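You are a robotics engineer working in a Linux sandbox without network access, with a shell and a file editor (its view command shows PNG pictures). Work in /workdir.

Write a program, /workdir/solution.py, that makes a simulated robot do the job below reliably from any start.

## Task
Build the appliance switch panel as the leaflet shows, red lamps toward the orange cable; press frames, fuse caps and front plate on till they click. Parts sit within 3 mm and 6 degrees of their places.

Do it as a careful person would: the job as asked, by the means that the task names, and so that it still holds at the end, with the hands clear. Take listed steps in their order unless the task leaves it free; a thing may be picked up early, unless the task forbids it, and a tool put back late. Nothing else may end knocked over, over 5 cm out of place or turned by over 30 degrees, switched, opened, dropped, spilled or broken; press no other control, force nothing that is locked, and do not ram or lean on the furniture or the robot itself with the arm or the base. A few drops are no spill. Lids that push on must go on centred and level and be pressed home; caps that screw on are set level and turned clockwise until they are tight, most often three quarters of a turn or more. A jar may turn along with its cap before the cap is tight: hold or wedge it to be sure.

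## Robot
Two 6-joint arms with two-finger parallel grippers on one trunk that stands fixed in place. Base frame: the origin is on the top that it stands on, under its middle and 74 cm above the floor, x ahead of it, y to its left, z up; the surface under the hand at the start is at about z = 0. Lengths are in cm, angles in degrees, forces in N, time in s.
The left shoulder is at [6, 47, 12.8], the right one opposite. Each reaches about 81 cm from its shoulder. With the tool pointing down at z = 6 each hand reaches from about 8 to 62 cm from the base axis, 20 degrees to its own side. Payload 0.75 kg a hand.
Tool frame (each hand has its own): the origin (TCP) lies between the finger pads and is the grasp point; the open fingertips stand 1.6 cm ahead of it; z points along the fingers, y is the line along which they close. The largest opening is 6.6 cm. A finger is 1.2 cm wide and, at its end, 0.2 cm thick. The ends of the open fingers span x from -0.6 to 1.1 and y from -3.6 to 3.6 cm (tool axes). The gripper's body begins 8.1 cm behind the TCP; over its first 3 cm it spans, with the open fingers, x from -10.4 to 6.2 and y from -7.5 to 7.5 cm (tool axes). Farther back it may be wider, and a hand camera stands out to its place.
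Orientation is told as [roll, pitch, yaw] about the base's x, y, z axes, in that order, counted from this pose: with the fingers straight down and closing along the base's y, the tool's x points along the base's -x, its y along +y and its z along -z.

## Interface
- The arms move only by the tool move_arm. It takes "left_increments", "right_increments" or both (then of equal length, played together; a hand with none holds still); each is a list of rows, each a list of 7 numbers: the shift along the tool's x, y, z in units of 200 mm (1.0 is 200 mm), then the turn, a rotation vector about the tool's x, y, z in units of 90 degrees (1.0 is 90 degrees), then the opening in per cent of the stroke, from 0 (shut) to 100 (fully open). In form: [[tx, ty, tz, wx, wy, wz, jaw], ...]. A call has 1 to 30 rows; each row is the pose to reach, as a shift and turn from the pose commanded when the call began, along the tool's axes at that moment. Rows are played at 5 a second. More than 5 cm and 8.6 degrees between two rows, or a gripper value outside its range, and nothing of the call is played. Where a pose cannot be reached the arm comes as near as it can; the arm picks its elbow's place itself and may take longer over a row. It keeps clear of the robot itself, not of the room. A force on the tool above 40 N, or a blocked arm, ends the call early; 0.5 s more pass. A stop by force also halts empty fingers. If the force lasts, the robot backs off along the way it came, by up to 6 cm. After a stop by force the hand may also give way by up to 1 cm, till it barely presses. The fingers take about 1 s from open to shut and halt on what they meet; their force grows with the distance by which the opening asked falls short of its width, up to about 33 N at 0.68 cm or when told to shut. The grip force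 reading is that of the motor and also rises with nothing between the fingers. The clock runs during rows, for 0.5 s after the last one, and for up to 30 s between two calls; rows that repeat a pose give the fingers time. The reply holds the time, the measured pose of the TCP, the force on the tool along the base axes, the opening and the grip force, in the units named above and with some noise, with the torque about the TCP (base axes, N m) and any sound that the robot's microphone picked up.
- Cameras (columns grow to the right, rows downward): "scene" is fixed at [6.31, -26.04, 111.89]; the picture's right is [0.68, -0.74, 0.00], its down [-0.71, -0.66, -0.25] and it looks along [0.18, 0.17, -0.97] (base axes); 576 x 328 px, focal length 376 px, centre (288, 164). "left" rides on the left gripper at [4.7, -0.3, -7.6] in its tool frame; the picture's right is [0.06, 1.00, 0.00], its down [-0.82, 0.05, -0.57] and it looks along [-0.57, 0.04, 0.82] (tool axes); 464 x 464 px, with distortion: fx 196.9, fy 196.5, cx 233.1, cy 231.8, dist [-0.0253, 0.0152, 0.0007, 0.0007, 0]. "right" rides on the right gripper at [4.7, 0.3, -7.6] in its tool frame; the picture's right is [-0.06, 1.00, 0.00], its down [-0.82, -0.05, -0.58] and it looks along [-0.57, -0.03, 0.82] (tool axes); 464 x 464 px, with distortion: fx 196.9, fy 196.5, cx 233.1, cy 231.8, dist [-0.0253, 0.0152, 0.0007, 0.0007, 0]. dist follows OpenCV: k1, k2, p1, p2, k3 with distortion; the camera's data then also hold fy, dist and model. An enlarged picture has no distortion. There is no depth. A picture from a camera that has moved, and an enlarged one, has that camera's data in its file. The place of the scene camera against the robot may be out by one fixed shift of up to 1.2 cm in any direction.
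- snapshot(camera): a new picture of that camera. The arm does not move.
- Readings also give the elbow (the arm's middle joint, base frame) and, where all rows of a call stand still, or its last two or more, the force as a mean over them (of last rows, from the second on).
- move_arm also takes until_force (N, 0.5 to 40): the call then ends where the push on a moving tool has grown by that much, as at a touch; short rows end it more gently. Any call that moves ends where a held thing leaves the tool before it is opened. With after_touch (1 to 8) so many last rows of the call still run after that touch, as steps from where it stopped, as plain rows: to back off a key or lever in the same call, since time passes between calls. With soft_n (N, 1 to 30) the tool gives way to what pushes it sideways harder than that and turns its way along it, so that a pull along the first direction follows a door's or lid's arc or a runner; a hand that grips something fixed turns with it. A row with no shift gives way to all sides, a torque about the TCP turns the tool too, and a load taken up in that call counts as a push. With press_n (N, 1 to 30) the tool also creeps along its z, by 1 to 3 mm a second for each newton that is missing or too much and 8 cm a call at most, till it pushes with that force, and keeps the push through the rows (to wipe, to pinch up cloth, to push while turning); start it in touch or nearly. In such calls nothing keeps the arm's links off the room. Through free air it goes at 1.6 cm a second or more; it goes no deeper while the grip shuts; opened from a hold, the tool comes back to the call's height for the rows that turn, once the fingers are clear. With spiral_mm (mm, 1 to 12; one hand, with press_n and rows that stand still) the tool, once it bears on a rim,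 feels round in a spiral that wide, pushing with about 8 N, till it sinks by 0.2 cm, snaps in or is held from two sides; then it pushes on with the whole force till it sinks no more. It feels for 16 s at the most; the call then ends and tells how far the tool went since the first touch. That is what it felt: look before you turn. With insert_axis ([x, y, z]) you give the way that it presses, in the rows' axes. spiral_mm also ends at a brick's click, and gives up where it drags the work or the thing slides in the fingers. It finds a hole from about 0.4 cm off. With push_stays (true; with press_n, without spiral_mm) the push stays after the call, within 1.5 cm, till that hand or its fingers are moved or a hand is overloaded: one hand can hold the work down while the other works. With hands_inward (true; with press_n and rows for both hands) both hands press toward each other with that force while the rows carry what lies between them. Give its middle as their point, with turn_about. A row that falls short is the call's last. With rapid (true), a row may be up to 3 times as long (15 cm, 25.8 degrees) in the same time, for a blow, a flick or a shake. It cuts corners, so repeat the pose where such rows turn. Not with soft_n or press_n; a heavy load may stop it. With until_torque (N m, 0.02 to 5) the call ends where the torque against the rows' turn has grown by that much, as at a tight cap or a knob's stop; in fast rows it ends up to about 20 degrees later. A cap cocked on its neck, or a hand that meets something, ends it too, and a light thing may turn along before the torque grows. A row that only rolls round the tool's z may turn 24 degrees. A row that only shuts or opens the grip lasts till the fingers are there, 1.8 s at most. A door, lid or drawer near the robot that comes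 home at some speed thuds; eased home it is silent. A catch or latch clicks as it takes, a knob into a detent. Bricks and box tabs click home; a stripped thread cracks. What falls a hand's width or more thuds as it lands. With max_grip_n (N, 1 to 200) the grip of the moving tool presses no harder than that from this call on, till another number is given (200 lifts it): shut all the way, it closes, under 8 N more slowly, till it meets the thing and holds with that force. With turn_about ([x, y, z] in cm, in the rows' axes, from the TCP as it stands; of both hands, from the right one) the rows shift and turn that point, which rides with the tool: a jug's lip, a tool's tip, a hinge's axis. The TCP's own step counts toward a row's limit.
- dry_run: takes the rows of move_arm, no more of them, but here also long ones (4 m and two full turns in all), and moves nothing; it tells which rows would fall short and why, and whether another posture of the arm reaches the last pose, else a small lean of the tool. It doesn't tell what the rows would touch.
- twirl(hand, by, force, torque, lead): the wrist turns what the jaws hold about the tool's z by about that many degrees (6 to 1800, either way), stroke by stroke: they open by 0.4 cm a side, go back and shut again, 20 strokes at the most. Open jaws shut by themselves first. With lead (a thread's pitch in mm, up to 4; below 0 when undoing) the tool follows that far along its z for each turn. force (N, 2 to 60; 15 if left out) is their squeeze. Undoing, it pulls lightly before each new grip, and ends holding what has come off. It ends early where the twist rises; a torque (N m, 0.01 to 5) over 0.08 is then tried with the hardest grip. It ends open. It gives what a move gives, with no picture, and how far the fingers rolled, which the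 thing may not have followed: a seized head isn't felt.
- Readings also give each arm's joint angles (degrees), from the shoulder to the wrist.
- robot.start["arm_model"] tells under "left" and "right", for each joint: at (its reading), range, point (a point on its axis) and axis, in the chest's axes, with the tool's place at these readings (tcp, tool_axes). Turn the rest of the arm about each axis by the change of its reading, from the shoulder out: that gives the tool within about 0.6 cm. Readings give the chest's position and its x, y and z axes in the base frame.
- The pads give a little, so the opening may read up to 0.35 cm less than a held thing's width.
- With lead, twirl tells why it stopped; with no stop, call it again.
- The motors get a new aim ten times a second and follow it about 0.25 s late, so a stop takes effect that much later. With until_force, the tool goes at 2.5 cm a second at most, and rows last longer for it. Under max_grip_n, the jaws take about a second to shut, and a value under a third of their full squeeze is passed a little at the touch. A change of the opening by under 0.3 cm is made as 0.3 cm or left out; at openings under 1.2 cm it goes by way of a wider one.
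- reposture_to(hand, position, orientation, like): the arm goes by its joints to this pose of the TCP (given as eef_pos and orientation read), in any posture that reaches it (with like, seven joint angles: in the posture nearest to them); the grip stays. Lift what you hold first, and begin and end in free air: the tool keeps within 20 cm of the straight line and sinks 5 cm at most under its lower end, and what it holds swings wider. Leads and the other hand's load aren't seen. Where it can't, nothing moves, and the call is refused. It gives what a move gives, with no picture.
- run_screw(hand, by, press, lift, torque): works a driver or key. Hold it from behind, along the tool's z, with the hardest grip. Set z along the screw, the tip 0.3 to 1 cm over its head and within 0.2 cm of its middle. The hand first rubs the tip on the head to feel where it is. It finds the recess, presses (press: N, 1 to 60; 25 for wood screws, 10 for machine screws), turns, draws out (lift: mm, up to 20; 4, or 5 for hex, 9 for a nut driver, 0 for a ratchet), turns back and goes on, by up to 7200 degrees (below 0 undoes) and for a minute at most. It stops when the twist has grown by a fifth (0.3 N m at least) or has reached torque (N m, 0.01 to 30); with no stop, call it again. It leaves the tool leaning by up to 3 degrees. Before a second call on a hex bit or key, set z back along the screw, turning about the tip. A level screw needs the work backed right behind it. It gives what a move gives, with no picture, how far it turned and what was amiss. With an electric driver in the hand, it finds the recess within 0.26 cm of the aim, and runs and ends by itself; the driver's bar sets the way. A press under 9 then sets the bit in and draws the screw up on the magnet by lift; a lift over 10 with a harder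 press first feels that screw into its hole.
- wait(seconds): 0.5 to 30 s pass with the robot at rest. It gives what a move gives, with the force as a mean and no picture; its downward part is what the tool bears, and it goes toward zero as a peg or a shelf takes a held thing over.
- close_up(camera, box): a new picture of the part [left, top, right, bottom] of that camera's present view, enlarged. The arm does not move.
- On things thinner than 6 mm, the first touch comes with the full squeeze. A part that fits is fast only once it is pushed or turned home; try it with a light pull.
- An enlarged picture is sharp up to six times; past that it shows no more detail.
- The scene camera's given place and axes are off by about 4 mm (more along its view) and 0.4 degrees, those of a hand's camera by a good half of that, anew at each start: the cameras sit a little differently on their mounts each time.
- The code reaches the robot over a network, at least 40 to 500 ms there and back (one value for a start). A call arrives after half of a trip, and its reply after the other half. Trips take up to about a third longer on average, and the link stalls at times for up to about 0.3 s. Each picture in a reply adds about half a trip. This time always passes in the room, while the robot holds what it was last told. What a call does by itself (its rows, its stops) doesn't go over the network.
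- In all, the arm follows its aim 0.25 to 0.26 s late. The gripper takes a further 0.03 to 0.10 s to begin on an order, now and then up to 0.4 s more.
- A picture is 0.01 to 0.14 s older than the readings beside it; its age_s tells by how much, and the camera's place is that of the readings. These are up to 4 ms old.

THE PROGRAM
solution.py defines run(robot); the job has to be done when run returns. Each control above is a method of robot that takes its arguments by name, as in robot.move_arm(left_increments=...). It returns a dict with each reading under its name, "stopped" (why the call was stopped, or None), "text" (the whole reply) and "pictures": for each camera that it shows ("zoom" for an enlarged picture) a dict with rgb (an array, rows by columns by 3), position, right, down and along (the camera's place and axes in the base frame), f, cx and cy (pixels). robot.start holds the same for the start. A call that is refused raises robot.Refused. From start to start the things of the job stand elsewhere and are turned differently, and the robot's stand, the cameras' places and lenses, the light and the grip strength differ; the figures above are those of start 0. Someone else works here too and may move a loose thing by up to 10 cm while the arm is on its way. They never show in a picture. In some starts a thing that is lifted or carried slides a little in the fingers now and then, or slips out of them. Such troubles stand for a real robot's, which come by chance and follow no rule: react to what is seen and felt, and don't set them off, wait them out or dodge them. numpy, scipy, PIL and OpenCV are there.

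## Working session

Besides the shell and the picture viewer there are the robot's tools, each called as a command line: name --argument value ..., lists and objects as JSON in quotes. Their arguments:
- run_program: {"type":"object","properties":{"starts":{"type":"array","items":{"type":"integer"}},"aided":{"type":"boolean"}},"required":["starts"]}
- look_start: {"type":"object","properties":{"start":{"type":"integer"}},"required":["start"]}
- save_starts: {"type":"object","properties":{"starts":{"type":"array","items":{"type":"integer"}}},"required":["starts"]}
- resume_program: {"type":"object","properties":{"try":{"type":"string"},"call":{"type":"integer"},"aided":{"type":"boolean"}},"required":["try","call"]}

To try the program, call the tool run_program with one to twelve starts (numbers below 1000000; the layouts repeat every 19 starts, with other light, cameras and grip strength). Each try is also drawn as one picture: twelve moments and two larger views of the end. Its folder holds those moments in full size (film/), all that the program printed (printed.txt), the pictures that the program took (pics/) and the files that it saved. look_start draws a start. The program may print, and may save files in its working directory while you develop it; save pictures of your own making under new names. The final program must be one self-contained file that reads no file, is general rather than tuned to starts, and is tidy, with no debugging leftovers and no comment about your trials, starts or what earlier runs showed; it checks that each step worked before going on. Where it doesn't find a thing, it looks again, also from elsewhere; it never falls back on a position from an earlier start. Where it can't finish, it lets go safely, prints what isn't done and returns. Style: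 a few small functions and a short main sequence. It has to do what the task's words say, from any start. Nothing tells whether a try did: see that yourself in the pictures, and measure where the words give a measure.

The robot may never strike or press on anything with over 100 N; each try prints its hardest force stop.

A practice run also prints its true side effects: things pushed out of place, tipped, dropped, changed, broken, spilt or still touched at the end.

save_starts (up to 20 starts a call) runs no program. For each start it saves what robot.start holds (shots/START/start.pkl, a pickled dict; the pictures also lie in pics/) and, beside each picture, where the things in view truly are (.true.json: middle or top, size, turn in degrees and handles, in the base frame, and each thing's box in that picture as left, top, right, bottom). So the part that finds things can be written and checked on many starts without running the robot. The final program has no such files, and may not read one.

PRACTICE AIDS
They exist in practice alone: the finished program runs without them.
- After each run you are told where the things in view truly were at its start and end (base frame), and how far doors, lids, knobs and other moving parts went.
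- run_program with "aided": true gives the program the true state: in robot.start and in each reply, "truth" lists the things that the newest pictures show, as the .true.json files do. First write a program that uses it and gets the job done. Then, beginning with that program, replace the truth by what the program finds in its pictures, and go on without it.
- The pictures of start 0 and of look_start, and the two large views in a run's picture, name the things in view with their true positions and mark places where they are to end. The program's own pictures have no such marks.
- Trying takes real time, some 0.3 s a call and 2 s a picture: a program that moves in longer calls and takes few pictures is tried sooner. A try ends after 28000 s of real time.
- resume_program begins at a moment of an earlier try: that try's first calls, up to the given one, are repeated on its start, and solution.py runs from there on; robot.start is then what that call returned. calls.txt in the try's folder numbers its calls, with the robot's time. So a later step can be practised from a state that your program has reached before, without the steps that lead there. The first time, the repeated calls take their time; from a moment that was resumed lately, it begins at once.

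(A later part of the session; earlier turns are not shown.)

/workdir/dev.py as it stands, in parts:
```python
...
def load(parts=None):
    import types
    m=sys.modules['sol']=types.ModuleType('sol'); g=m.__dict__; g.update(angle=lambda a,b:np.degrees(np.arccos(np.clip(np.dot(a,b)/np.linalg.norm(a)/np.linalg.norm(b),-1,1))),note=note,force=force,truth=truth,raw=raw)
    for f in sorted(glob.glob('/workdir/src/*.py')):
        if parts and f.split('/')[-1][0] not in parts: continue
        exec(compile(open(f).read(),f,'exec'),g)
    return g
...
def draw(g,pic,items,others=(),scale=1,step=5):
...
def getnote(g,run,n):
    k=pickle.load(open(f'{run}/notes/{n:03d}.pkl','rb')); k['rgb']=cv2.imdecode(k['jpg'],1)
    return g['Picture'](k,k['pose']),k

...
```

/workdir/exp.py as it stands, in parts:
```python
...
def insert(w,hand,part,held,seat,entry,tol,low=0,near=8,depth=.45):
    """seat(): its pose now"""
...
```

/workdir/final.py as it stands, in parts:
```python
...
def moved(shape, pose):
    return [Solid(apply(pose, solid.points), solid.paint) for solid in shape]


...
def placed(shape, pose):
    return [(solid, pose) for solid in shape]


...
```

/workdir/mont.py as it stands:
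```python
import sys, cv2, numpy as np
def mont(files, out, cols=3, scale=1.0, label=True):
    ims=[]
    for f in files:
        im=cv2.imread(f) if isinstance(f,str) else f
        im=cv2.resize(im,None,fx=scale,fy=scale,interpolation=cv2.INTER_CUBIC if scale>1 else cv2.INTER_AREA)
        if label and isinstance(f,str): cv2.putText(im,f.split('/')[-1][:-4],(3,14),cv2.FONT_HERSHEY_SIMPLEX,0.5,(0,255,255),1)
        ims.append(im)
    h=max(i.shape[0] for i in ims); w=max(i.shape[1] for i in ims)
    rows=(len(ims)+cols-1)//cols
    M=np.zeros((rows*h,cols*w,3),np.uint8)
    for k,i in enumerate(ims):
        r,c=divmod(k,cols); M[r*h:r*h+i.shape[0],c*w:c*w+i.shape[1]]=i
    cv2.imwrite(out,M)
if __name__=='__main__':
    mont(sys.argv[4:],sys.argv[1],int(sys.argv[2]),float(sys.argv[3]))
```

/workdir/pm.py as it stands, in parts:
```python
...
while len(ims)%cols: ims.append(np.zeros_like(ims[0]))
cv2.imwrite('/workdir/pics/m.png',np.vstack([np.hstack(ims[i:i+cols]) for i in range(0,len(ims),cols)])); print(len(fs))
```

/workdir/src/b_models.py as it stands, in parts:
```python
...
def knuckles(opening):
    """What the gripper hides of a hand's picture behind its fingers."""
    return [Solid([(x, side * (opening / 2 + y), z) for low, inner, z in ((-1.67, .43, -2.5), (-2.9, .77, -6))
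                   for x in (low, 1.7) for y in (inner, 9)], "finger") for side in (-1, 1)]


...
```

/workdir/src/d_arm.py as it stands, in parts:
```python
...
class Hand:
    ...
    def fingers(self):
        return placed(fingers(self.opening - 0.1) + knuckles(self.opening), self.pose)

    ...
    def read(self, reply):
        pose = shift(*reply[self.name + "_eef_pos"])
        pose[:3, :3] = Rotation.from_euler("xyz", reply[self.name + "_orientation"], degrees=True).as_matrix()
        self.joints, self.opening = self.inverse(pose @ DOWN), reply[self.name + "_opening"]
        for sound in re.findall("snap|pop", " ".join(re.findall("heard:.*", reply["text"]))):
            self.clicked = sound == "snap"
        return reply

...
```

```bash
cd /workdir && for r in 59 64 66; do echo == $r; awk '/PLAN plate/{f=1} f' runs/033_start$r/log.txt | grep -v -e truth -e '   press' | sed 's/np.float64//g' | cut -c1-150 | head -14; done; echo; grep -h "^panel" -B1 runs/033*/log.txt >/dev/null; for r in runs/033*; do awk '/PLAN plate/{f=1} /cover/{f=0} f' $r/log.txt | grep -e ^panel -e ^shut | sed 's/np.float64//g' | cut -c1-30 | tr '\n' '|'; echo; done; python3 - <<'E'
import cv2,glob,numpy as np
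ims=[cv2.imread(f'/workdir/runs/033_start{s}/film.png')[600:1000,0:640] for s in (61,63)]
last=[cv2.resize(cv2.imread(sorted(glob.glob(f'/workdir/runs/033_start{s}/pics/*zoom*.png'))[-1]),(400,400)) for s in (61,63)]
cv2.imwrite('/workdir/pics/e.png',np.vstack([np.hstack([a,b]) for a,b in zip(ims,last)]))
E
```

```text
== 59
PLAN plate at x 0, y 0 in the box [ 44.97 -32.61   4.25] right -18 2.6 2.23 True [0. 0. 0.]
recognise plate [ 44.97 -32.79   4.12] 0 -1 0.67 0.67 #216
recognise plate [ 44.99 -32.82   4.1 ] 0 -1 0.62 0.62 #217
shut 2.54 [-0.02  0.01 -0.06]
held 0.68 [-0.01 -0.05 -0.   -0.23  0.09  0.27] 0.68 [-0.01 -0.05 -0.   -0.23  0.09  0.27]  #218
held 0.68 [ 0.01 -0.01 -0.02 -0.21  0.48  0.08] 0.68 [ 0.01 -0.01 -0.02 -0.21  0.48  0.08]  #219
held 0.84 [ 0.    0.03  0.02  0.25 -0.06 -0.22] 0.84 [ 0.    0.03  0.02  0.25 -0.06 -0.22]  #220
panel [(0.46), (0.34)] 1364 [ 0.04  0.01  0.07 -0.04 -0.2  -0.24] #221
over [-0.01  0.03  3.01  0.13 -0.41  0.32] [-4.5 -7.2 -4.2]
held 0.88 [ 0.    0.01 -0.    0.05  0.01 -0.01] 0.88 [ 0.    0.01 -0.    0.05  0.01 -0.01]  #222
panel [(0.35), (0.25)] 1285 [ 0.01 -0.05 -0.01 -0.    0.2  -0.13] #223
MISHAP the box is not where it was
held 0.7 [ 0.01 -0.03 -0.03 -0.42  0.05  0.1 ] 0.7 [ 0.01 -0.03 -0.03 -0.42  0.05  0.1 ]  #224
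box [(0.75), (0.32), (0.53), (0.29)] [0.9998621344566345, 0.4829602837562561, 0.5081443786621094, 0.7712958455085754]
== 64
PLAN plate at x 0, y 0 in the box [ 45.35 -32.87   4.31] right -18 2.6 2.21 True [0. 0. 0.]
recognise plate [ 45.27 -33.01   4.13] 0 -2 0.70 0.70 #221
recognise plate [ 45.26 -33.01   4.11] 0 -2 0.64 0.64 #222
shut 2.54 [0.04 0.   0.  ]
held 0.67 [-0.02 -0.07 -0.   -0.49  0.05 -0.21] 0.67 [-0.02 -0.07 -0.   -0.49  0.05 -0.21]  #223
held 0.65 [ 0.   -0.01 -0.01 -0.11  0.15 -0.03] 0.65 [ 0.   -0.01 -0.01 -0.11  0.15 -0.03]  #224
held 0.8 [ 0.    0.03  0.    0.03 -0.   -0.11] 0.8 [ 0.    0.03  0.    0.03 -0.   -0.11]  #225
panel [(0.39), (0.29)] 1275 [-0.03  0.02  0.07 -0.1   0.05  0.07] #226
over [-0.04  0.06  3.01 -0.09 -0.04 -0.09] [ 3.3  5.  -1.9]
held 0.84 [ 0.    0.   -0.01  0.09  0.12  0.01] 0.84 [ 0.    0.   -0.01  0.09  0.12  0.01]  #227
panel [(0.28), (0.19)] 1189 [-0.02  0.   -0.01  0.04  0.15 -0.11] #228
MISHAP the box is not where it was
held 0.67 [ 0.   -0.04  0.   -0.12 -0.11  0.17] 0.67 [ 0.   -0.04  0.   -0.12 -0.11  0.17]  #229
box [(0.71), (0.28), (0.52), (0.35)] [0.987975537776947, 0.4699457585811615, 0.5577592253684998, 0.6201267838478088]
== 66
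PLAN plate at x 0, y 0 in the box [ 46.32 -32.26   4.02] right -18 2.6 2.26 True [0. 0. 0.]
recognise plate [ 46.39 -32.25   3.92] 0 0 0.64 0.64 #208
recognise plate [ 46.4  -32.24   3.91] 0 0 0.64 0.64 #209
shut 2.55 [-0.05 -0.02 -0.05]
held 0.67 [ 0.04  0.01  0.    0.27  0.01 -0.13] 0.67 [ 0.04  0.01  0.    0.27  0.01 -0.13]  #210
held 0.79 [ 0.    0.01  0.    0.04  0.07 -0.02] 0.79 [ 0.    0.01  0.    0.04  0.07 -0.02]  #211
held 0.85 [ 0.   -0.01  0.    0.01  0.06  0.02] 0.85 [ 0.   -0.01  0.    0.01  0.06  0.02]  #212
panel [(0.37), (0.28)] 1282 [-0.02  0.01  0.07  0.09 -0.06 -0.29] #213
over [-0.03 -0.03  3.19  0.73  0.68 -0.2 ] [ 1.3  1.8 -2.8]
held 0.8 [-0.    0.01  0.    0.01 -0.07 -0.02] 0.8 [-0.    0.01  0.    0.01 -0.07 -0.02]  #214
panel [(0.32), (0.24)] 1227 [ 0.    0.01 -0.02 -0.05  0.13 -0.02] #215
MISHAP the box is not where it was
held 0.75 [ 0.  0. -0.  0. -0.  0.] 0.75 [ 0.  0. -0.  0. -0.  0.]  #216
box [(0.75), (0.29), (0.55), (0.35)] [0.9998878240585327, 0.6661046743392944, 0.62830650806427, 0.7495638132095337]

shut 2.55 [-0.04  0.01 -0.11]|panel [(0.48), (0.5)] 858 [ 0.|panel [(0.4), (0.32)] 1266 [-0|
shut 2.54 [ 0.03 -0.08  0.11]|panel [(0.57), (0.57)] 734 [ 0|panel [(0.48), (0.47)] 745 [-0|
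shut 2.54 [-0.15  0.05 -0.1 ]|panel [(0.58), (0.28)] 705 [ 0|panel [(0.49), (0.25)] 718 [-0|
shut 2.54 [-0.02  0.01 -0.06]|panel [(0.46), (0.34)] 1364 [ |panel [(0.35), (0.25)] 1285 [ |shut 2.54 [ 0.01  0.01 -0.13]|panel [(0.52), (0.52)] 696 [ 0|panel [(0.45), (0.25)] 752 [-0|
shut 2.54 [-0.12  0.04 -0.1 ]|panel [(0.47), (0.47)] 913 [-0|panel [(0.39), (0.31)] 1310 [-|
shut 2.55 [-0.07 -0.08 -0.14]|panel [(0.48), (0.25)] 812 [ 0|panel [(0.46), (0.46)] 752 [-0|
shut 2.55 [0.08 0.03 0.03]|panel [(0.5), (0.53)] 815 [-0.|panel [(0.45), (0.45)] 782 [ 0|
shut 2.53 [-0.07 -0.05  0.09]|panel [(0.5), (0.51)] 779 [-0.|panel [(0.46), (0.46)] 773 [ 0|
shut 2.54 [0.04 0.   0.  ]|panel [(0.39), (0.29)] 1275 [-|panel [(0.28), (0.19)] 1189 [-|shut 2.54 [ 0.02 -0.03 -0.07]|panel [(0.47), (0.48)] 771 [ 0|panel [(0.44), (0.43)] 721 [-0|
shut 2.55 [-0.06  0.07 -0.01]|panel [(0.49), (0.48)] 916 [ 0|panel [(0.42), (0.32)] 1448 [ |
shut 2.55 [-0.05 -0.02 -0.05]|panel [(0.37), (0.28)] 1282 [-|panel [(0.32), (0.24)] 1227 [ |shut 2.55 [-0.14  0.04 -0.06]|panel [(0.53), (0.52)] 767 [ 0|panel [(0.39), (0.21)] 730 [-0|
shut 2.55 [-0.08 -0.04  0.02]|panel [(0.5), (0.5)] 889 [ 0.0|panel [(0.37), (0.28)] 1279 [-|
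```

View /workdir/pics/e.png

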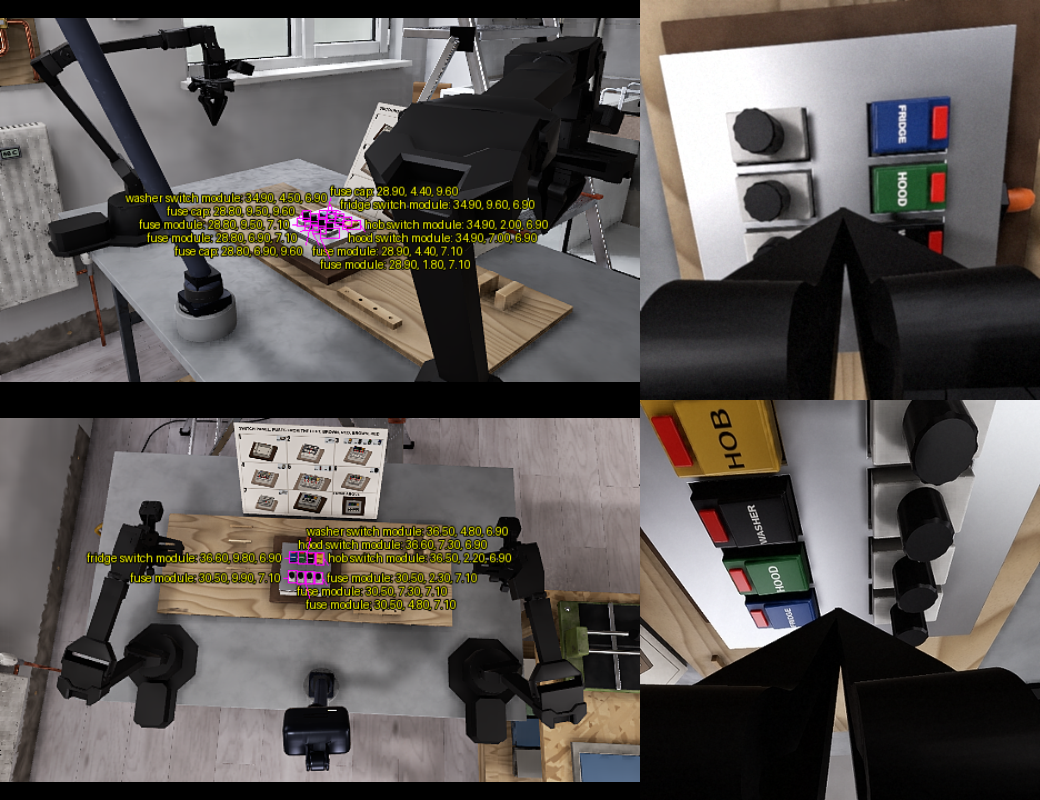

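```bash
cd /workdir && cat > /tmp/q.py <<'E'
import sys,re; sys.path.insert(0,'/workdir')
from dev import *
from mont import mont
g=load(); globals().update(g)
ims=[]
for run,n in (('64',226),('64',228),('66',215),('51',None),('58',None),('67',None)):
    run='runs/033_start'+run
    if n is None:
        L=open(run+'/log.txt').read(); L=L[L.index('PLAN plate'):L.index('cover')]; n=int(re.findall(r'panel.*#(\d+)',L)[-1])
    p,k=getnote(g,run,n); _,h=getnote(g,run,n-1)
    oth=placed(fingers(k['fingers'][0]-.1)+knuckles(k['fingers'][0]),k['fingers'][1])+placed(PLATE,h['found'])
    B=k['items'][0][1]; shape=[s for nm,P in k['items'] for s in moved(KINDS[nm].shape,inv(B)@P)]
    ims.append(draw(g,p,[(shape,B)],oth,step=5))
mont(ims,'pics/m.png',3,.9)
E
python3 /tmp/q.py
```

```text
(no output)
```

View /workdir/pics/m.png

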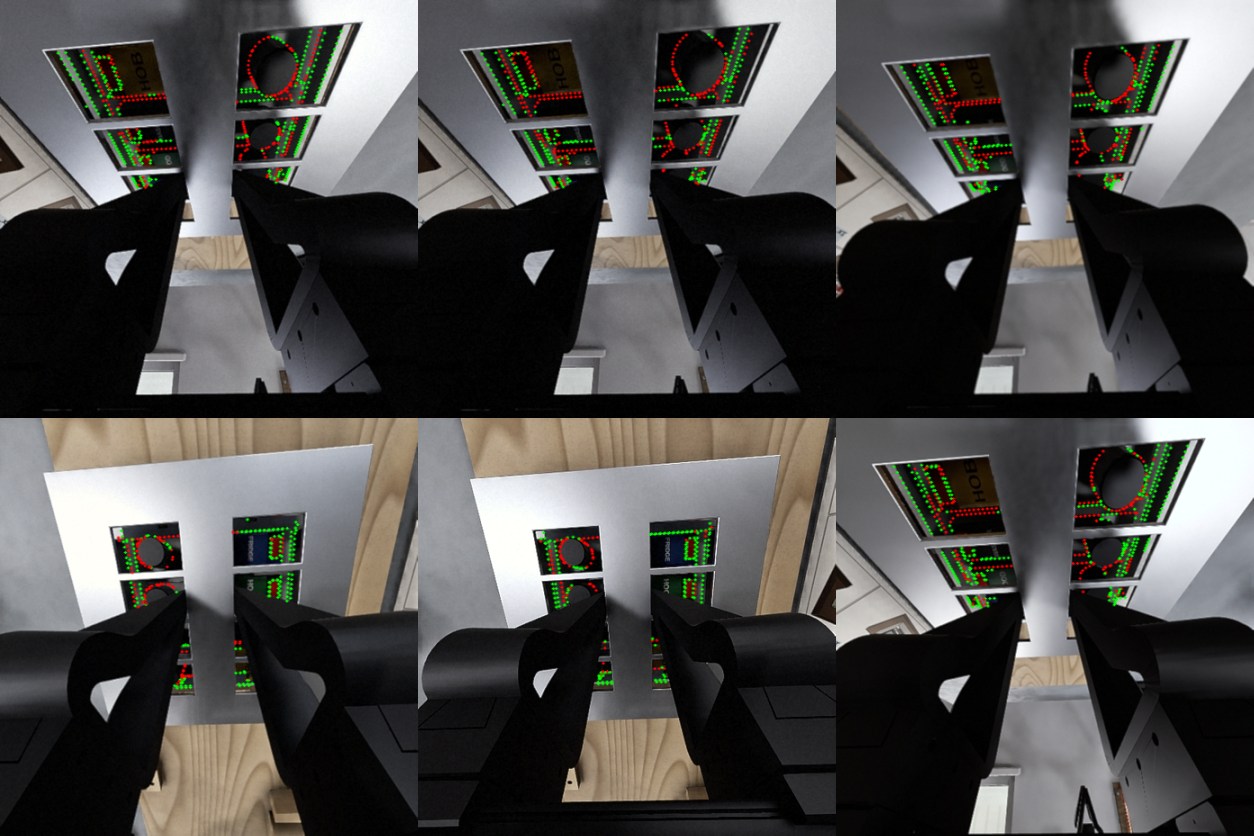

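```bash
cd /workdir && f(){ echo "== $1"; awk "/$2/{f=1} /$3/{f=0} f" runs/033_start$1/log.txt | grep -v -e truth | sed 's/np.float64//g' | cut -c1-165 | head -$4; }; f 61 'PLAN green' 'PLAN black' 48; f 61 'saved s16' 'saved s17' 22; f 65 'PLAN black' 'PLAN yellow' 22;  f 66 'PLAN black' 'PLAN yellow' 14; grep -B16 -A3 "stops so far" runs/033_start63/log.txt | head -22 | cut -c1-150
```

```text
== 61
PLAN green switch at x 3, y 1.27 in the box [16.68 11.49  1.66] left -90 3.95 4.62 False [13.   16.    1.08]
recognise green switch [16.64 11.4   1.41] 86 -66 0.64 0.64 #65
recognise green switch [16.63 11.39  1.41] 86 -66 0.64 0.64 #66
shut 3.88 [ 0.02 -0.05  0.26]
held 0.4 [-0.08  0.   -0.    0.36  0.   -0.11] 0.4 [-0.08  0.   -0.    0.36  0.   -0.11]  #67
held 0.44 [ 0.   -0.01 -0.01  0.17  0.01  0.02] 0.44 [ 0.   -0.01 -0.01  0.17  0.01  0.02]  #68
held 0.42 [ 0.    0.    0.   -0.03  0.03  0.07] 0.42 [ 0.    0.    0.   -0.03  0.03  0.07]  #69
PLAN green switch at x 3, y 1.27 in the box [14.59 16.92  1.21] left 42 3.17 6.33 False [13. 20.  0.]
recognise green switch [14.61 17.02  1.38] 86 120 0.51 0.51 #70
recognise green switch [14.61 17.    1.35] 86 120 0.39 0.39 #71
shut 3.09 [-0.05 -0.07  0.07]
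held 0.46 [-0.09  0.    0.   -0.12  0.02 -0.16] 0.46 [-0.09  0.    0.   -0.12  0.02 -0.16]  #72
held 0.5 [-0.    0.01  0.    0.03  0.02  0.2 ] 0.5 [-0.    0.01  0.    0.03  0.02  0.2 ]  #73
held 0.54 [ 0.01 -0.01  0.07  0.36  0.09 -0.05] 0.54 [ 0.01 -0.01  0.07  0.36  0.09 -0.05]  #74
PLAN green switch at x 3, y 1.27 in the box [13.   20.    1.84] left 0 3.17 0.8 True [ 3.    1.27 -1.55]
recognise green switch [13.31 20.18  2.14] 0 89 0.67 0.67 #75
recognise green switch [13.28 20.17  2.12] 0 89 0.59 0.59 #76
shut 3.09 [-0.01  0.06 -0.09]
held 0.33 [0.02 0.   0.   0.05 0.   0.02] 0.52 [  0.12   0.01  -0.18   0.11 -14.83  -0.01] LOOSE #77
held 0.48 [ 0.   -0.   -0.    0.   -0.01  0.01] 0.48 [ 0.   -0.   -0.    0.   -0.01  0.01]  #78
held 0.49 [ 0.01  0.01 -0.12 -0.03  0.    0.02] 0.49 [ 0.01  0.01 -0.12 -0.03  0.    0.02]  #79
panel [(0.54), (0.54)] 1266 [-0.03  0.03  0.04 -0.29  0.03 -0.04] #80
over [-0.    0.04  2.43  0.07  0.11 -0.17] [-1.5  1.6 -3.2]
peck [ 0.06 -0.1   2.35] [-8.   9.2 13.2]
  [250] move_arm spiral 411.6 | the left tool went since the first touch: [-0.12, 0.42, -0.51]
felt [-0.08  0.36  1.82] [1.7 1.2 8.3]
panel [(0.53), (0.53)] 1168 [-0.07 -0.08  0.    0.04  0.06 -0.01] #81
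held 0.47 [-0.    0.01 -0.05 -0.12 -0.03 -0.  ] 0.47 [-0.    0.01 -0.05 -0.12 -0.03 -0.  ]  #82
seen [-0.02  0.44  1.87  0.11  0.63  0.01]
held 0.47 [-0.    0.    0.01 -0.05 -0.03 -0.04] 0.47 [-0.    0.    0.01 -0.05 -0.03 -0.04]  #83
panel [(0.54), (0.53)] 1191 [-0.26  0.05 -0.09  0.08  0.09 -0.05] #84
over [-0.01  0.02  2.47 -0.17  0.17  0.16] [-0.8  2.4  4.6]
peck [0.01 0.   2.47] [-6.3  9.4 13.7]
  [262] move_arm spiral 439.6 | the left tool went since the first touch: [-0.65, 0.46, -0.47]
felt [-0.65  0.49  1.96] [-8.6  9.3 10.3]
panel [(0.23), (0.52)] 1232 [-0.55 -0.    0.1  -0.06 -0.09  1.  ] #85
held 0.48 [-0.    0.   -0.01  0.1  -0.04 -0.03] 0.48 [-0.    0.   -0.01  0.1  -0.04 -0.03]  #86
seen [-0.07  0.44  1.87  0.72  1.06 -0.07]
held 0.49 [-0.   -0.    0.01 -0.04 -0.03  0.03] 0.49 [-0.   -0.    0.01 -0.04 -0.03  0.03]  #87
panel [(0.56), (0.56)] 1225 [-0.02  0.07 -0.12  0.02  0.05  0.08] #88
over [ 0.22 -0.06  2.77 -0.58 -0.48  0.2 ] [ 5.4 -1.5 20.3]
peck [ 0.14 -0.12  2.69] [-2.2  7.1 24.4]
  [278] move_arm spiral 473.0 | the left tool went since the first touch: [-0.26, 0.1, -0.58]
felt [-0.77  0.15  2.11] [-6.7  7.6  7.4]
panel [(0.3), (0.56)] 2347 [-0.67 -0.36  0.12 -0.06 -0.17 -0.3 ] #89
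held 0.46 [-0.    0.   -0.14  0.22 -0.02 -0.19] 0.46 [-0.    0.   -0.14  0.22 -0.02 -0.19]  #90
seen [-0.08  0.54  2.12  2.68  9.38 -1.67]
MISHAP it does not go in
== 61
saved s16 at call 724 t 1150.2 cpu 80
PLAN cap at x -3, y -1.27 in the box [ 28.2  -19.49   2.09] right -12 1.56 1.47 True [-3.   -1.27  2.08]
recognise cap [ 28.42 -19.51   2.  ] 0 0 0.68 0.68 #212
recognise cap [ 28.43 -19.51   2.  ] 0 0 -0.44 -0.44 #213
shut 0.0 [-0.07  0.06 -0.06]
MISHAP the fingers did not close on it
PLAN cap at x -3, y -1.27 in the box [ 28.42 -19.51   2.  ] right -12 1.56 1.5 True [-3.   -1.27  2.08]
recognise cap [ 28.29 -19.41   1.98] 0 0 -0.43 -0.43 #214
MISHAP it is not where it was seen
scan [ 28.42 -19.51   2.  ] #215
recognise cap [ 28.39 -11.58   2.07] 1 -9 0.70 0.70 #216
PLAN cap at x -3, y -1.27 in the box [ 28.39 -11.58   2.07] right -12 1.56 1.47 True [-3.   -1.27  2.08]
recognise cap [ 28.43 -11.42   1.97] 1 -9 0.70 0.70 #217
recognise cap [ 28.5  -11.44   2.02] 1 -9 0.74 0.74 #218
shut 1.46 [-0.25 -0.12 -0.36]
held 0.27 [-0.06  0.03 -0.   -0.02  0.    0.01] 0.27 [-0.06  0.03 -0.   -0.02  0.    0.01]  #219
held 0.41 [ 0.   -0.01  0.01  0.05  0.   -0.01] 0.41 [ 0.   -0.01  0.01  0.05  0.   -0.01]  #220
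held 0.35 [0.   0.01 0.04 0.02 0.   0.  ] 0.35 [0.   0.01 0.04 0.02 0.   0.  ]  #221
panel [(0.52), (0.53)] 1719 [-0.03  0.08  0.02  0.01 -0.08  0.1 ] #222
over [-0.03 -0.01  1.69 -0.07  0.35  0.25] [1.3 0.9 2.5]
peck [-0.02 -0.07  0.7 ] [-2.5 -6.1 -1.1]
down [ 0.03  0.02 -0.02] [ 3.  10.4  3.1]
== 65
PLAN black switch at x 3, y -1.27 in the box [16.15 27.43  2.4 ] left 36 3.17 5.58 True [ 3.   -1.27 -1.55]
recognise black switch [16.09 27.1   1.35] 86 -101 0.72 0.72 #73
  [216] move_arm  284.4 | left hand out of reach, approached as far as the arm can: row 2 (row 2: the arm would meet the robot's body; short by 2.4 cm and 0.0 degree
  [217] move_arm  285.2 | left hand out of reach, approached as far as the arm can: row 1 (row 1: the arm would meet the robot's body; short by 2.6 cm and 1.0 degree
  [218] move_arm  285.9 | left hand out of reach, approached as far as the arm can: row 1 (row 1: the arm would meet the robot's body; short by 2.7 cm and 1.0 degree
  [219] move_arm  286.7 | left hand out of reach, approached as far as the arm can: row 1 (row 1: the arm would meet the robot's body; short by 2.4 cm and 1.0 degree
  [220] move_arm  287.5 | left hand out of reach, approached as far as the arm can: row 1 (row 1: the arm would meet the robot's body; short by 2.5 cm and 1.0 degree
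recognise black switch [16.09 27.07  1.34] 86 -101 0.66 0.66 #74
  [222] move_arm  288.9 | left hand out of reach, approached as far as the arm can: row 1 (row 1: the arm would meet the robot's body; short by 2.1 cm and 0.0 degree
  [223] move_arm  289.6 | left hand out of reach, approached as far as the arm can: row 1 (row 1: the arm would meet the robot's body; short by 2.1 cm and 1.0 degree
  [224] move_arm  290.4 | left hand out of reach, approached as far as the arm can: row 1 (row 1: the arm would meet the robot's body; short by 2.2 cm and 1.0 degree
  [225] move_arm  291.2 | left hand out of reach, approached as far as the arm can: row 1 (row 1: the arm would meet the robot's body; short by 2.1 cm and 1.0 degree
  [226] move_arm  292.0 | left hand out of reach, approached as far as the arm can: row 1 (row 1: the arm would meet the robot's body; short by 2.2 cm and 1.0 degree
miss [-2.7   0.83  2.94]
MISHAP the fingers do not get round it
PLAN black switch at x 3, y -1.27 in the box [16.09 27.07  1.34] left 42 3.17 7.0 False [24.  16.   1.2]
recognise black switch [16.13 27.08  1.32] 86 -102 0.70 0.70 #75
recognise black switch [16.17 27.09  1.39] 86 -101 0.62 0.62 #76
shut 3.09 [ 0.17 -0.04 -0.16]
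held 0.42 [-0.03  0.02  0.    0.26  0.01  0.08] 0.42 [-0.03  0.02  0.    0.26  0.01  0.08]  #77
held 0.52 [-0.   -0.   -0.    0.06  0.04  0.46] 0.52 [-0.   -0.   -0.    0.06  0.04  0.46]  #78
held 0.51 [ 0.    0.01  0.   -0.07  0.01 -0.06] 0.51 [ 0.    0.01  0.   -0.07  0.01 -0.06]  #79
== 66
PLAN black switch at x 3, y -1.27 in the box [13.93 16.83  2.  ] left 12 3.17 1.56 True [ 3.   -1.27 -1.55]
recognise black switch [13.91 16.59  1.99] 0 71 0.63 0.63 #76
recognise black switch [13.79 16.88  1.9 ] 0 73 -0.41 -0.41 #77
shut 0.0 [-0.09 -0.09  0.16]
MISHAP the fingers did not close on it
PLAN black switch at x 3, y -1.27 in the box [13.91 16.59  1.99] left -12 3.17 1.64 True [ 3.   -1.27 -1.55]
recognise black switch [15.51 13.92  2.74] 60 140 -0.16 -0.16 #78
MISHAP it is not where it was seen
scan [13.91 16.59  2.  ] #79
recognise black switch [11.92 11.54  2.05] 0 72 0.80 0.80 #80
PLAN black switch at x 3, y -1.27 in the box [11.92 11.54  2.05] left 12 3.17 1.65 True [ 3.   -1.27 -1.55]
recognise black switch [11.95 11.33  2.02] 0 72 0.57 0.57 #81
recognise black switch [11.97 11.32  2.  ] 0 72 0.54 0.54 #82
shut 3.08 [-0.07 -0.08 -0.05]
seen [-0.04  0.    0.26 -0.2  -0.34 -0.19]
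panel [np.float64(0.62), np.float64(0.62)] 2024 [-0.   -0.03  0.01  0.    0.07 -0.01] #191
seated cap 0.72 [ 0.03 -0.06  0.01  0.13  0.52 -0.51] 0.72 [ 0.02 -0.06  0.01  0.4   0.81 -1.78]  #192
   truth [29.94  7.43  9.49] []
touch [0.09 0.03 0.38] [-0.1 -0.3  0.9]
   press 6 [29.97  7.35 10.33] [ 2.9  6.7 12.5] False
   press 9 [29.91  7.19 10.31] [-1.6 -4.8 11.2] False
   press 12 [29.9   7.22 10.29] [ 3.   6.6 18.2] False
   press 15 [29.88  7.17 10.3 ] [-1.5 -2.8 15.7] False
   press 18 [29.88  7.17 10.3 ] [ 1.   1.1 20.7] False
   press 21 [29.87  7.17 10.29] [-0.2 -0.2 22.6] False
   press 24 [29.9   7.16 10.27] [ 0.5 -0.6 23.3] False
   press 27 [29.79  7.16 10.23] [ 2.6  4.8 31.2] False
   press 30 [29.78  7.14 10.22] [-0.8 -0.7 31.3] False
   press 33 [29.78  7.15 10.22] [ 1.3  1.8 34.4] False
   press 36 [29.78  7.15 10.21] [ 3.1  6.5 39.1] False
  [627] move_arm  903.2 | heard: snap / stops so far: 1, the hardest at 40 N / stopped in row 2 (right hand): the force on the tool passed its limit a
   press 39 [29.7   7.31 10.3 ] [1.9 4.9 4.8] True
click True [ 0.01 -0.08  0.27]
panel [np.float64(0.66), np.float64(0.67)] 2049 [-0.02  0.08 -0.05 -0.08  0.01  0.05] #193
--
shut 1.5 [-0.09 -0.11 -0.11]
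```

```bash
cd /workdir && ls && wc -l src/* && cat src/i_job.py
```

```text
__pycache__
build.py
chain.py
dev.py
dims.py
drift.py
exp.py
fake.py
final.py
flow.py
harness.py
held.py
mg.py
mont.py
nv.py
old
pics
pk.py
pm.py
pr.py
rb.py
resume.txt
runs
shots
slides.py
sm.sh
solution.py
src
start0
stiff.py
truth.pkl
truth_all.txt
   94 src/a_geom.py
   58 src/b_models.py
  205 src/c_vision.py
  223 src/d_arm.py
  153 src/e_spot.py
  231 src/f_world.py
   60 src/g_grips.py
  101 src/h_plan.py
  289 src/i_job.py
   28 src/j_main.py
 1442 total
# ---------------------------------------------------------------- handling the parts

class Load:
    """A part between the fingers, its pose in the tool's frame, and where it was taken from."""

    def __init__(self, hand, part, grip):
        x, _, z = apply(inv(hand.pose) @ part.pose @ grip.pose, TIP) - TIP
        self.hand, self.part, self.grip, self.pose = hand, part, grip, shift(x, 0, z) @ inv(grip.pose)
        self.origin, self.origin_kind = part.pose, part.kind
        self.measure(fresh=True)
        part.kind = KINDS[part.kind.family]

    def measure(self, fresh=False):
        """Sees where the part is in the fingers. One picture cannot tell how far off a small part is, so its height
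        is trusted while it still stands where it was gripped, and later it is taken to slide down or to swing."""
        hand, kind, pose = self.hand, self.part.kind, self.hand.pose @ self.pose
        picture = hand.look(apply(pose, kind.middle), max(1.1 * kind.radius + 0.4, 2.5))
        pads = hand.pose @ shift(*TIP) @ turn(y=np.degrees(np.arctan2(-hand.pose[2, 0], -hand.pose[2, 2])))
        shape, small, thin = moved(kind.shape, inv(pads) @ pose), kind.period == 1, kind.family == "fuse"

        def fitted(play, swing, reach, starts=(0,)):
            return max((Fit([picture], shape, pads @ turn(y=start), hand.fingers(), (*play, .4, swing, .4), reach,
                            3 if thin else 5) for start in starts), key=lambda fit: fit.share)

        if fresh:
            fit = fitted((.05, .05, .005), 0.3, 0) if thin else fitted((.15, .05, .005), 0.1, 0.3)
        elif thin:
            fit = fitted((.005, .05, .15), 5, 0.4, (0, -8, 8))
        else:
            fit = fitted((.005, .05, .3), 1 if kind.large else 0.1, 0.8)
        firm = fit
        if not (small and fresh):
            starts = (0,) if fit.share > (0.5 if thin else 0.33) else (0, -15, 15, -30, 30, -45, 45)
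            loose = fitted((.005, .05, .3) if small else (.6, .1, .6), 8, 0.8, starts)
            plain = kind.large or thin or abs(untwist(inv(pads) @ loose.pose)[4]) > 7
            fit = loose if plain and loose.share > fit.share + (0.25 if kind.name == "cap" else 0.15) else fit
        self.pose = inv(hand.pose) @ fit.pose @ inv(pads) @ pose
        note("held", round(firm.share, 2), untwist(inv(pads) @ firm.pose), round(fit.share, 2), untwist(inv(pads) @ fit.pose), "LOOSE" * (fit is not firm), picture=picture, found=hand.pose @ self.pose, kind=kind.name, fingers=(hand.opening, hand.pose), before=pose)

    def tool_for(self, pose, height=0.0):
        return shift(z=height) @ pose @ inv(self.pose)

    def above(self, pose):
        return (self.hand.pose @ self.pose)[2, 3] - pose[2, 3]


def fuse_colour(picture, part):
    toward = picture.pose[:3, 3] - part.middle
    side = toward - part.pose[:3, 2] * (toward @ part.pose[:3, 2])
    red = picture.most("red", apply(part.pose, (0, 0, 1.6)) + 0.3 * side / norm(side), 0.12)
    note("colour", red)
    return "red" if red > 0.35 else "brown"


def approach(world, hand, part, grip, seat):
    """Puts the open fingers round a part, looking twice on the way; says whether the plan for it still holds."""
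    hand.jaw = min(grip.width + 1.4, STROKE)
    hand.travel(part.pose @ grip.pose @ shift(z=-5))
    pose, quality, picture = world.recognise(hand, part.kind, part.pose, [part])
    if quality < 0.45:
        world.lose(part, part.middle)
        raise Mishap("it is not where it was seen")
    change, part.pose = untwist(inv(part.pose) @ pose), pose
    if seat.colour:
        part.colour = fuse_colour(picture, part)
    if norm(change[:3]) > 1.5 or norm(change[3:]) > 12 or not seat.fits(part):
        return False
    hand.settle(part.pose @ grip.pose @ shift(z=-1.6), within=0.2)
    pose, quality, _ = world.recognise(hand, part.kind, part.pose, [part], 0.3)
    if quality > 0.5:
        change, part.pose = untwist(inv(part.pose) @ pose), pose
        if norm(change[:3]) > 0.6:
            raise Mishap("it has moved")
    hand.settle(part.pose @ grip.pose)
    if norm(hand.miss(part.pose @ grip.pose)) > 0.5:
        note("miss", hand.miss(part.pose @ grip.pose))
        raise Mishap("the fingers do not get round it")
    return True


def lift(hand, part, grip):
    hand.set_jaw(0)
    note("shut", hand.opening, hand.miss(part.pose @ grip.pose))
    if abs(hand.opening - grip.width + 0.1) > 0.35:
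        hand.set_jaw(grip.width + 1.4)
        raise Mishap("the fingers did not close on it")
    hand.load = Load(hand, part, grip)
    hand.rise(3)
    hand.load.measure()


def let_go(hand, play):
    load, hand.load = hand.load, None
    load.part.pose = hand.pose @ load.pose
    hand.set_jaw(load.grip.width + play)
    hand.rise(4)


def set_down(hand, pose):
    load = hand.load
    hand.travel(load.tool_for(pose, 2.5))
    load.measure()
    hand.settle(load.tool_for(pose, 1.5), load.pose[:3, 3], 0.15)
    hand.follow(hand.line(load.tool_for(pose, -0.15)))
    let_go(hand, 1.2)
    load.part.pose = pose


def aim_at(world, hand, target, height, within):
    """Brings the held part to a height over its seat, after a new look at both."""
    load = hand.load
    load.measure()
    world.track_box(hand)
    if not world.box_seen:
        raise Mishap("the box is not where it was")
    pose = world.box.pose @ target
    hand.settle(load.tool_for(pose, height), load.pose[:3, 3], within, 6)
    note("over", untwist(inv(pose) @ hand.pose @ load.pose), force(hand))
    return pose


def enter(world, hand, seat, target):
    """Lowers the held part into its seat, feeling for the way in if it catches. As that may swing a fuse in the
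    fingers, a fuse is first lifted and aimed anew a few times."""
    load, thin = hand.load, seat.kind.name == "fuse"
    for feel in [False] * 4 * thin + [True] * 3:
        pose, foot = aim_at(world, hand, target, seat.entry + 0.3, 0.06 if thin else 0.08), load.pose[:3, 3]
        hand.follow([hand.trim(load.tool_for(pose, seat.entry - 0.6), foot, FINE_JOINTS)])
        note("peck", hand.miss(load.tool_for(pose), foot), force(hand))
        if load.above(pose) < seat.entry - 0.3:
            hand.follow(hand.line(load.tool_for(pose, seat.drop - 0.15)))
            note("down", hand.miss(load.tool_for(pose), foot), force(hand))
        caught = feel and load.above(pose) > seat.drop + 0.33
        if caught:
            hand.feel_in(0.25 if thin else 0.4)
            note("felt", hand.miss(load.tool_for(pose), foot), force(hand))
            world.track_box(hand)
        if caught or seat.kind.period == 1:
            load.measure()
        off = untwist(inv(world.box.pose @ target) @ hand.pose @ load.pose)
        note("seen", off)
        if hand.clicked or (off[2] < seat.drop + (0.6 if thin else 0.4) and norm(off[:2]) < 0.45 and
                            norm(off[3:5]) < 12):
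            return
        hand.rise(seat.entry + 1.2 - load.above(pose))
        hand.renew_aim()
    raise Mishap("it does not go in")


def cover(world, hand, seat, target):
    """Lowers the plate over the caps, as far as the fingers in its windows allow."""
    aim_at(world, hand, target, seat.entry + 0.3, 0.08)
    pose, load = aim_at(world, hand, target, seat.drop + 0.3, 0.06), hand.load
    hand.settle(load.tool_for(pose, seat.drop), load.pose[:3, 3], 0.06)
    note("cover", untwist(inv(pose) @ hand.pose @ load.pose), force(hand))


def locate(world, hand, part, target):
    """Looks for a part at its seat and round it; returns how well it was seen and how far it is from the seat."""
    world.track_box(hand, [part])
    pose, others = world.box.pose @ target, world.scene([part]) + hand.fingers()
    picture = hand.look(apply(pose, part.kind.middle), 1.1 * part.kind.radius + 0.8)
    home, away = (Fit([picture], part.kind.shape, pose, others, spread, reach)
                  for spread, reach in (((.1, .1, .1, 1.5, 1.5, 1.5), 0.2), ((.6, .6, .8, 6, 6, 6), 1.5)))
    fit = away if away.share > home.share + 0.08 else home
    part.pose = fit.pose
    note("seated", part.kind.name, home.share, untwist(inv(pose) @ home.pose), away.share, untwist(inv(pose) @ away.pose), "AWAY" * (fit is away), picture=picture, found=fit.pose, kind=part.kind.name, fingers=(hand.opening, hand.pose))
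    note("   truth", apply(pose, part.kind.middle), truth(hand, apply(pose, part.kind.middle), 2))
    off = untwist(inv(pose) @ fit.pose)
    return fit.share, norm(off[:2]) < 0.35 and off[2] < 0.5 and norm(off[3:5]) < 6


def lies_in(world, hand, part, target):
    """Whether a part lies in its seat; where the first look leaves doubt, it is looked at from elsewhere."""
    share, near = locate(world, hand, part, target)
    for yaw in (0, -60 * hand.side):
        if near and share > (0.25 if part.kind.name == "frame" else 0.45):
            return True
        hand.travel(hand.viewpoint(part.middle, 20, yaw, 20))
        share, near = locate(world, hand, part, target)
    if share < 0.4:
        world.lose(part, part.middle)
    return near and share >= 0.4


def press_home(hand, seat, pose, grip):
    """Presses on the middle of a part with the lowest corner of the fingertips."""
    tilt = grip.tilt or -6
    corner = np.array([0.819 if tilt < 0 else -0.256, 0, 1.6])
    tool = pose @ shift(z=seat.kind.corners[:, 2].max()) @ turn(z=grip.yaw) @ turn(y=tilt) @ DOWN @ shift(*-corner)
    hand.set_jaw(seat.spread)
    if norm(hand.miss(tool, corner)[:2]) > 2.5:
        hand.travel(shift(z=3) @ tool)
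    hand.settle(shift(z=0.6) @ tool, corner)
    hand.follow([hand.trim(tool, corner, FINE_JOINTS)])
    note("touch", hand.miss(tool, corner), force(hand))
    hand.press(corner)
    note("click", hand.clicked, hand.miss(tool, corner))
    hand.rise(4)


def install(world, hand, seat, target):
    """Carries the held part to its seat, puts it in, and presses it home if it has to click."""
    part, grip, hand.clicked = hand.load.part, hand.load.grip, False
    hand.travel(hand.load.tool_for(world.box.pose @ target, seat.entry + 1.2))
    (cover if seat.drop > 1 else enter)(world, hand, seat, target)
    let_go(hand, 0.3 if seat.drop > 1 else 0.7)
    hand.renew_aim()
    for _ in range(4):
        if seat.spread is not None and hand.clicked:
            world.track_box(hand, [part])
            break
        if not lies_in(world, hand, part, target):
            raise Mishap("it does not lie in its seat")
        if seat.spread is None:
            break
        press_home(hand, seat, world.box.pose @ target, grip)
    else:
        raise Mishap("it does not click")
    part.pose, part.seated = world.box.pose @ target, True


def free_hand(world):
    """Lifts the busy hand clear after a mishap and puts back what it still holds."""
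    hand, load = world.busy, world.busy.load
    if load and hand.empty():
        hand.load = None
        world.lose(load.part, hand.pose[:3, 3])
    hand.rise(3)
    hand.renew_aim()
    if hand.load:
        set_down(hand, load.origin)
        load.part.kind = load.origin_kind


def choose(world, seat):
    """The nearest part for a seat that a hand can take, and the move to make with it."""
    for sure in (None, 0.52, 0.45):
        if sure:
            world.failures.clear()
            world.survey(sure)
        for part in sorted(filter(seat.fits, world.parts), key=lambda part: norm(part.middle - world.box.middle)):
            if move := Planner(world, part).best(seat):
                return part, move
    raise Stuck("no part for it could be found and reached")


def carry(world, seat):
    """Makes one move with a part for a seat; says whether the seat is filled by it."""
    part, move = choose(world, seat)
    hand = world.use(move.hand)
    note("PLAN", seat.name, part.middle, move.hand.name, move.grip.tilt, move.grip.width, move.cost, move.final, move.target[:3, 3])
    world.failures.append((part.kind, part.middle, hand, move.grip))
    if approach(world, hand, part, move.grip, seat):
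        lift(hand, part, move.grip)
        if move.final:
            install(world, hand, seat, move.target)
        else:
            set_down(hand, move.target)
    world.failures.pop()
    return part.seated


def fill(world, seat):
    """Brings a fitting part to a seat, and starts afresh after each mishap."""
    troubled = False
    for _ in range(14):
        try:
            if troubled:
                free_hand(world)
                if not world.box_seen:
                    world.find_box()
                world.survey()
                troubled = False
            if carry(world, seat):
                return
        except Mishap as mishap:
            note("MISHAP", mishap)
            troubled = True
    raise Stuck("it failed too often")


SWITCHES, FUSES = ("blue", "green", "black", "yellow"), ("brown", "red", "brown", "red")
LEAFLET = ([Seat("frame", (x, 0, 0), 0.92, spread=4.7) for x in (3, -3)] +
           [Seat(colour + " switch", (3, y, -1.55), 2.15) for colour, y in zip(SWITCHES, SLOTS)] +
           [Seat("fuse module", (-3, y, -1.55), 2.15) for y in SLOTS] +
           [Seat("fuse", (-3, y, 0.9), 1.63, 0.2, colour=colour) for colour, y in zip(FUSES, SLOTS)] +
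           [Seat("cap", (-3, y, 2.08), 1.35, spread=0) for y in SLOTS] +
           [Seat("plate", (0, 0, 0), 2.8, 1.5, spread=0)])
```

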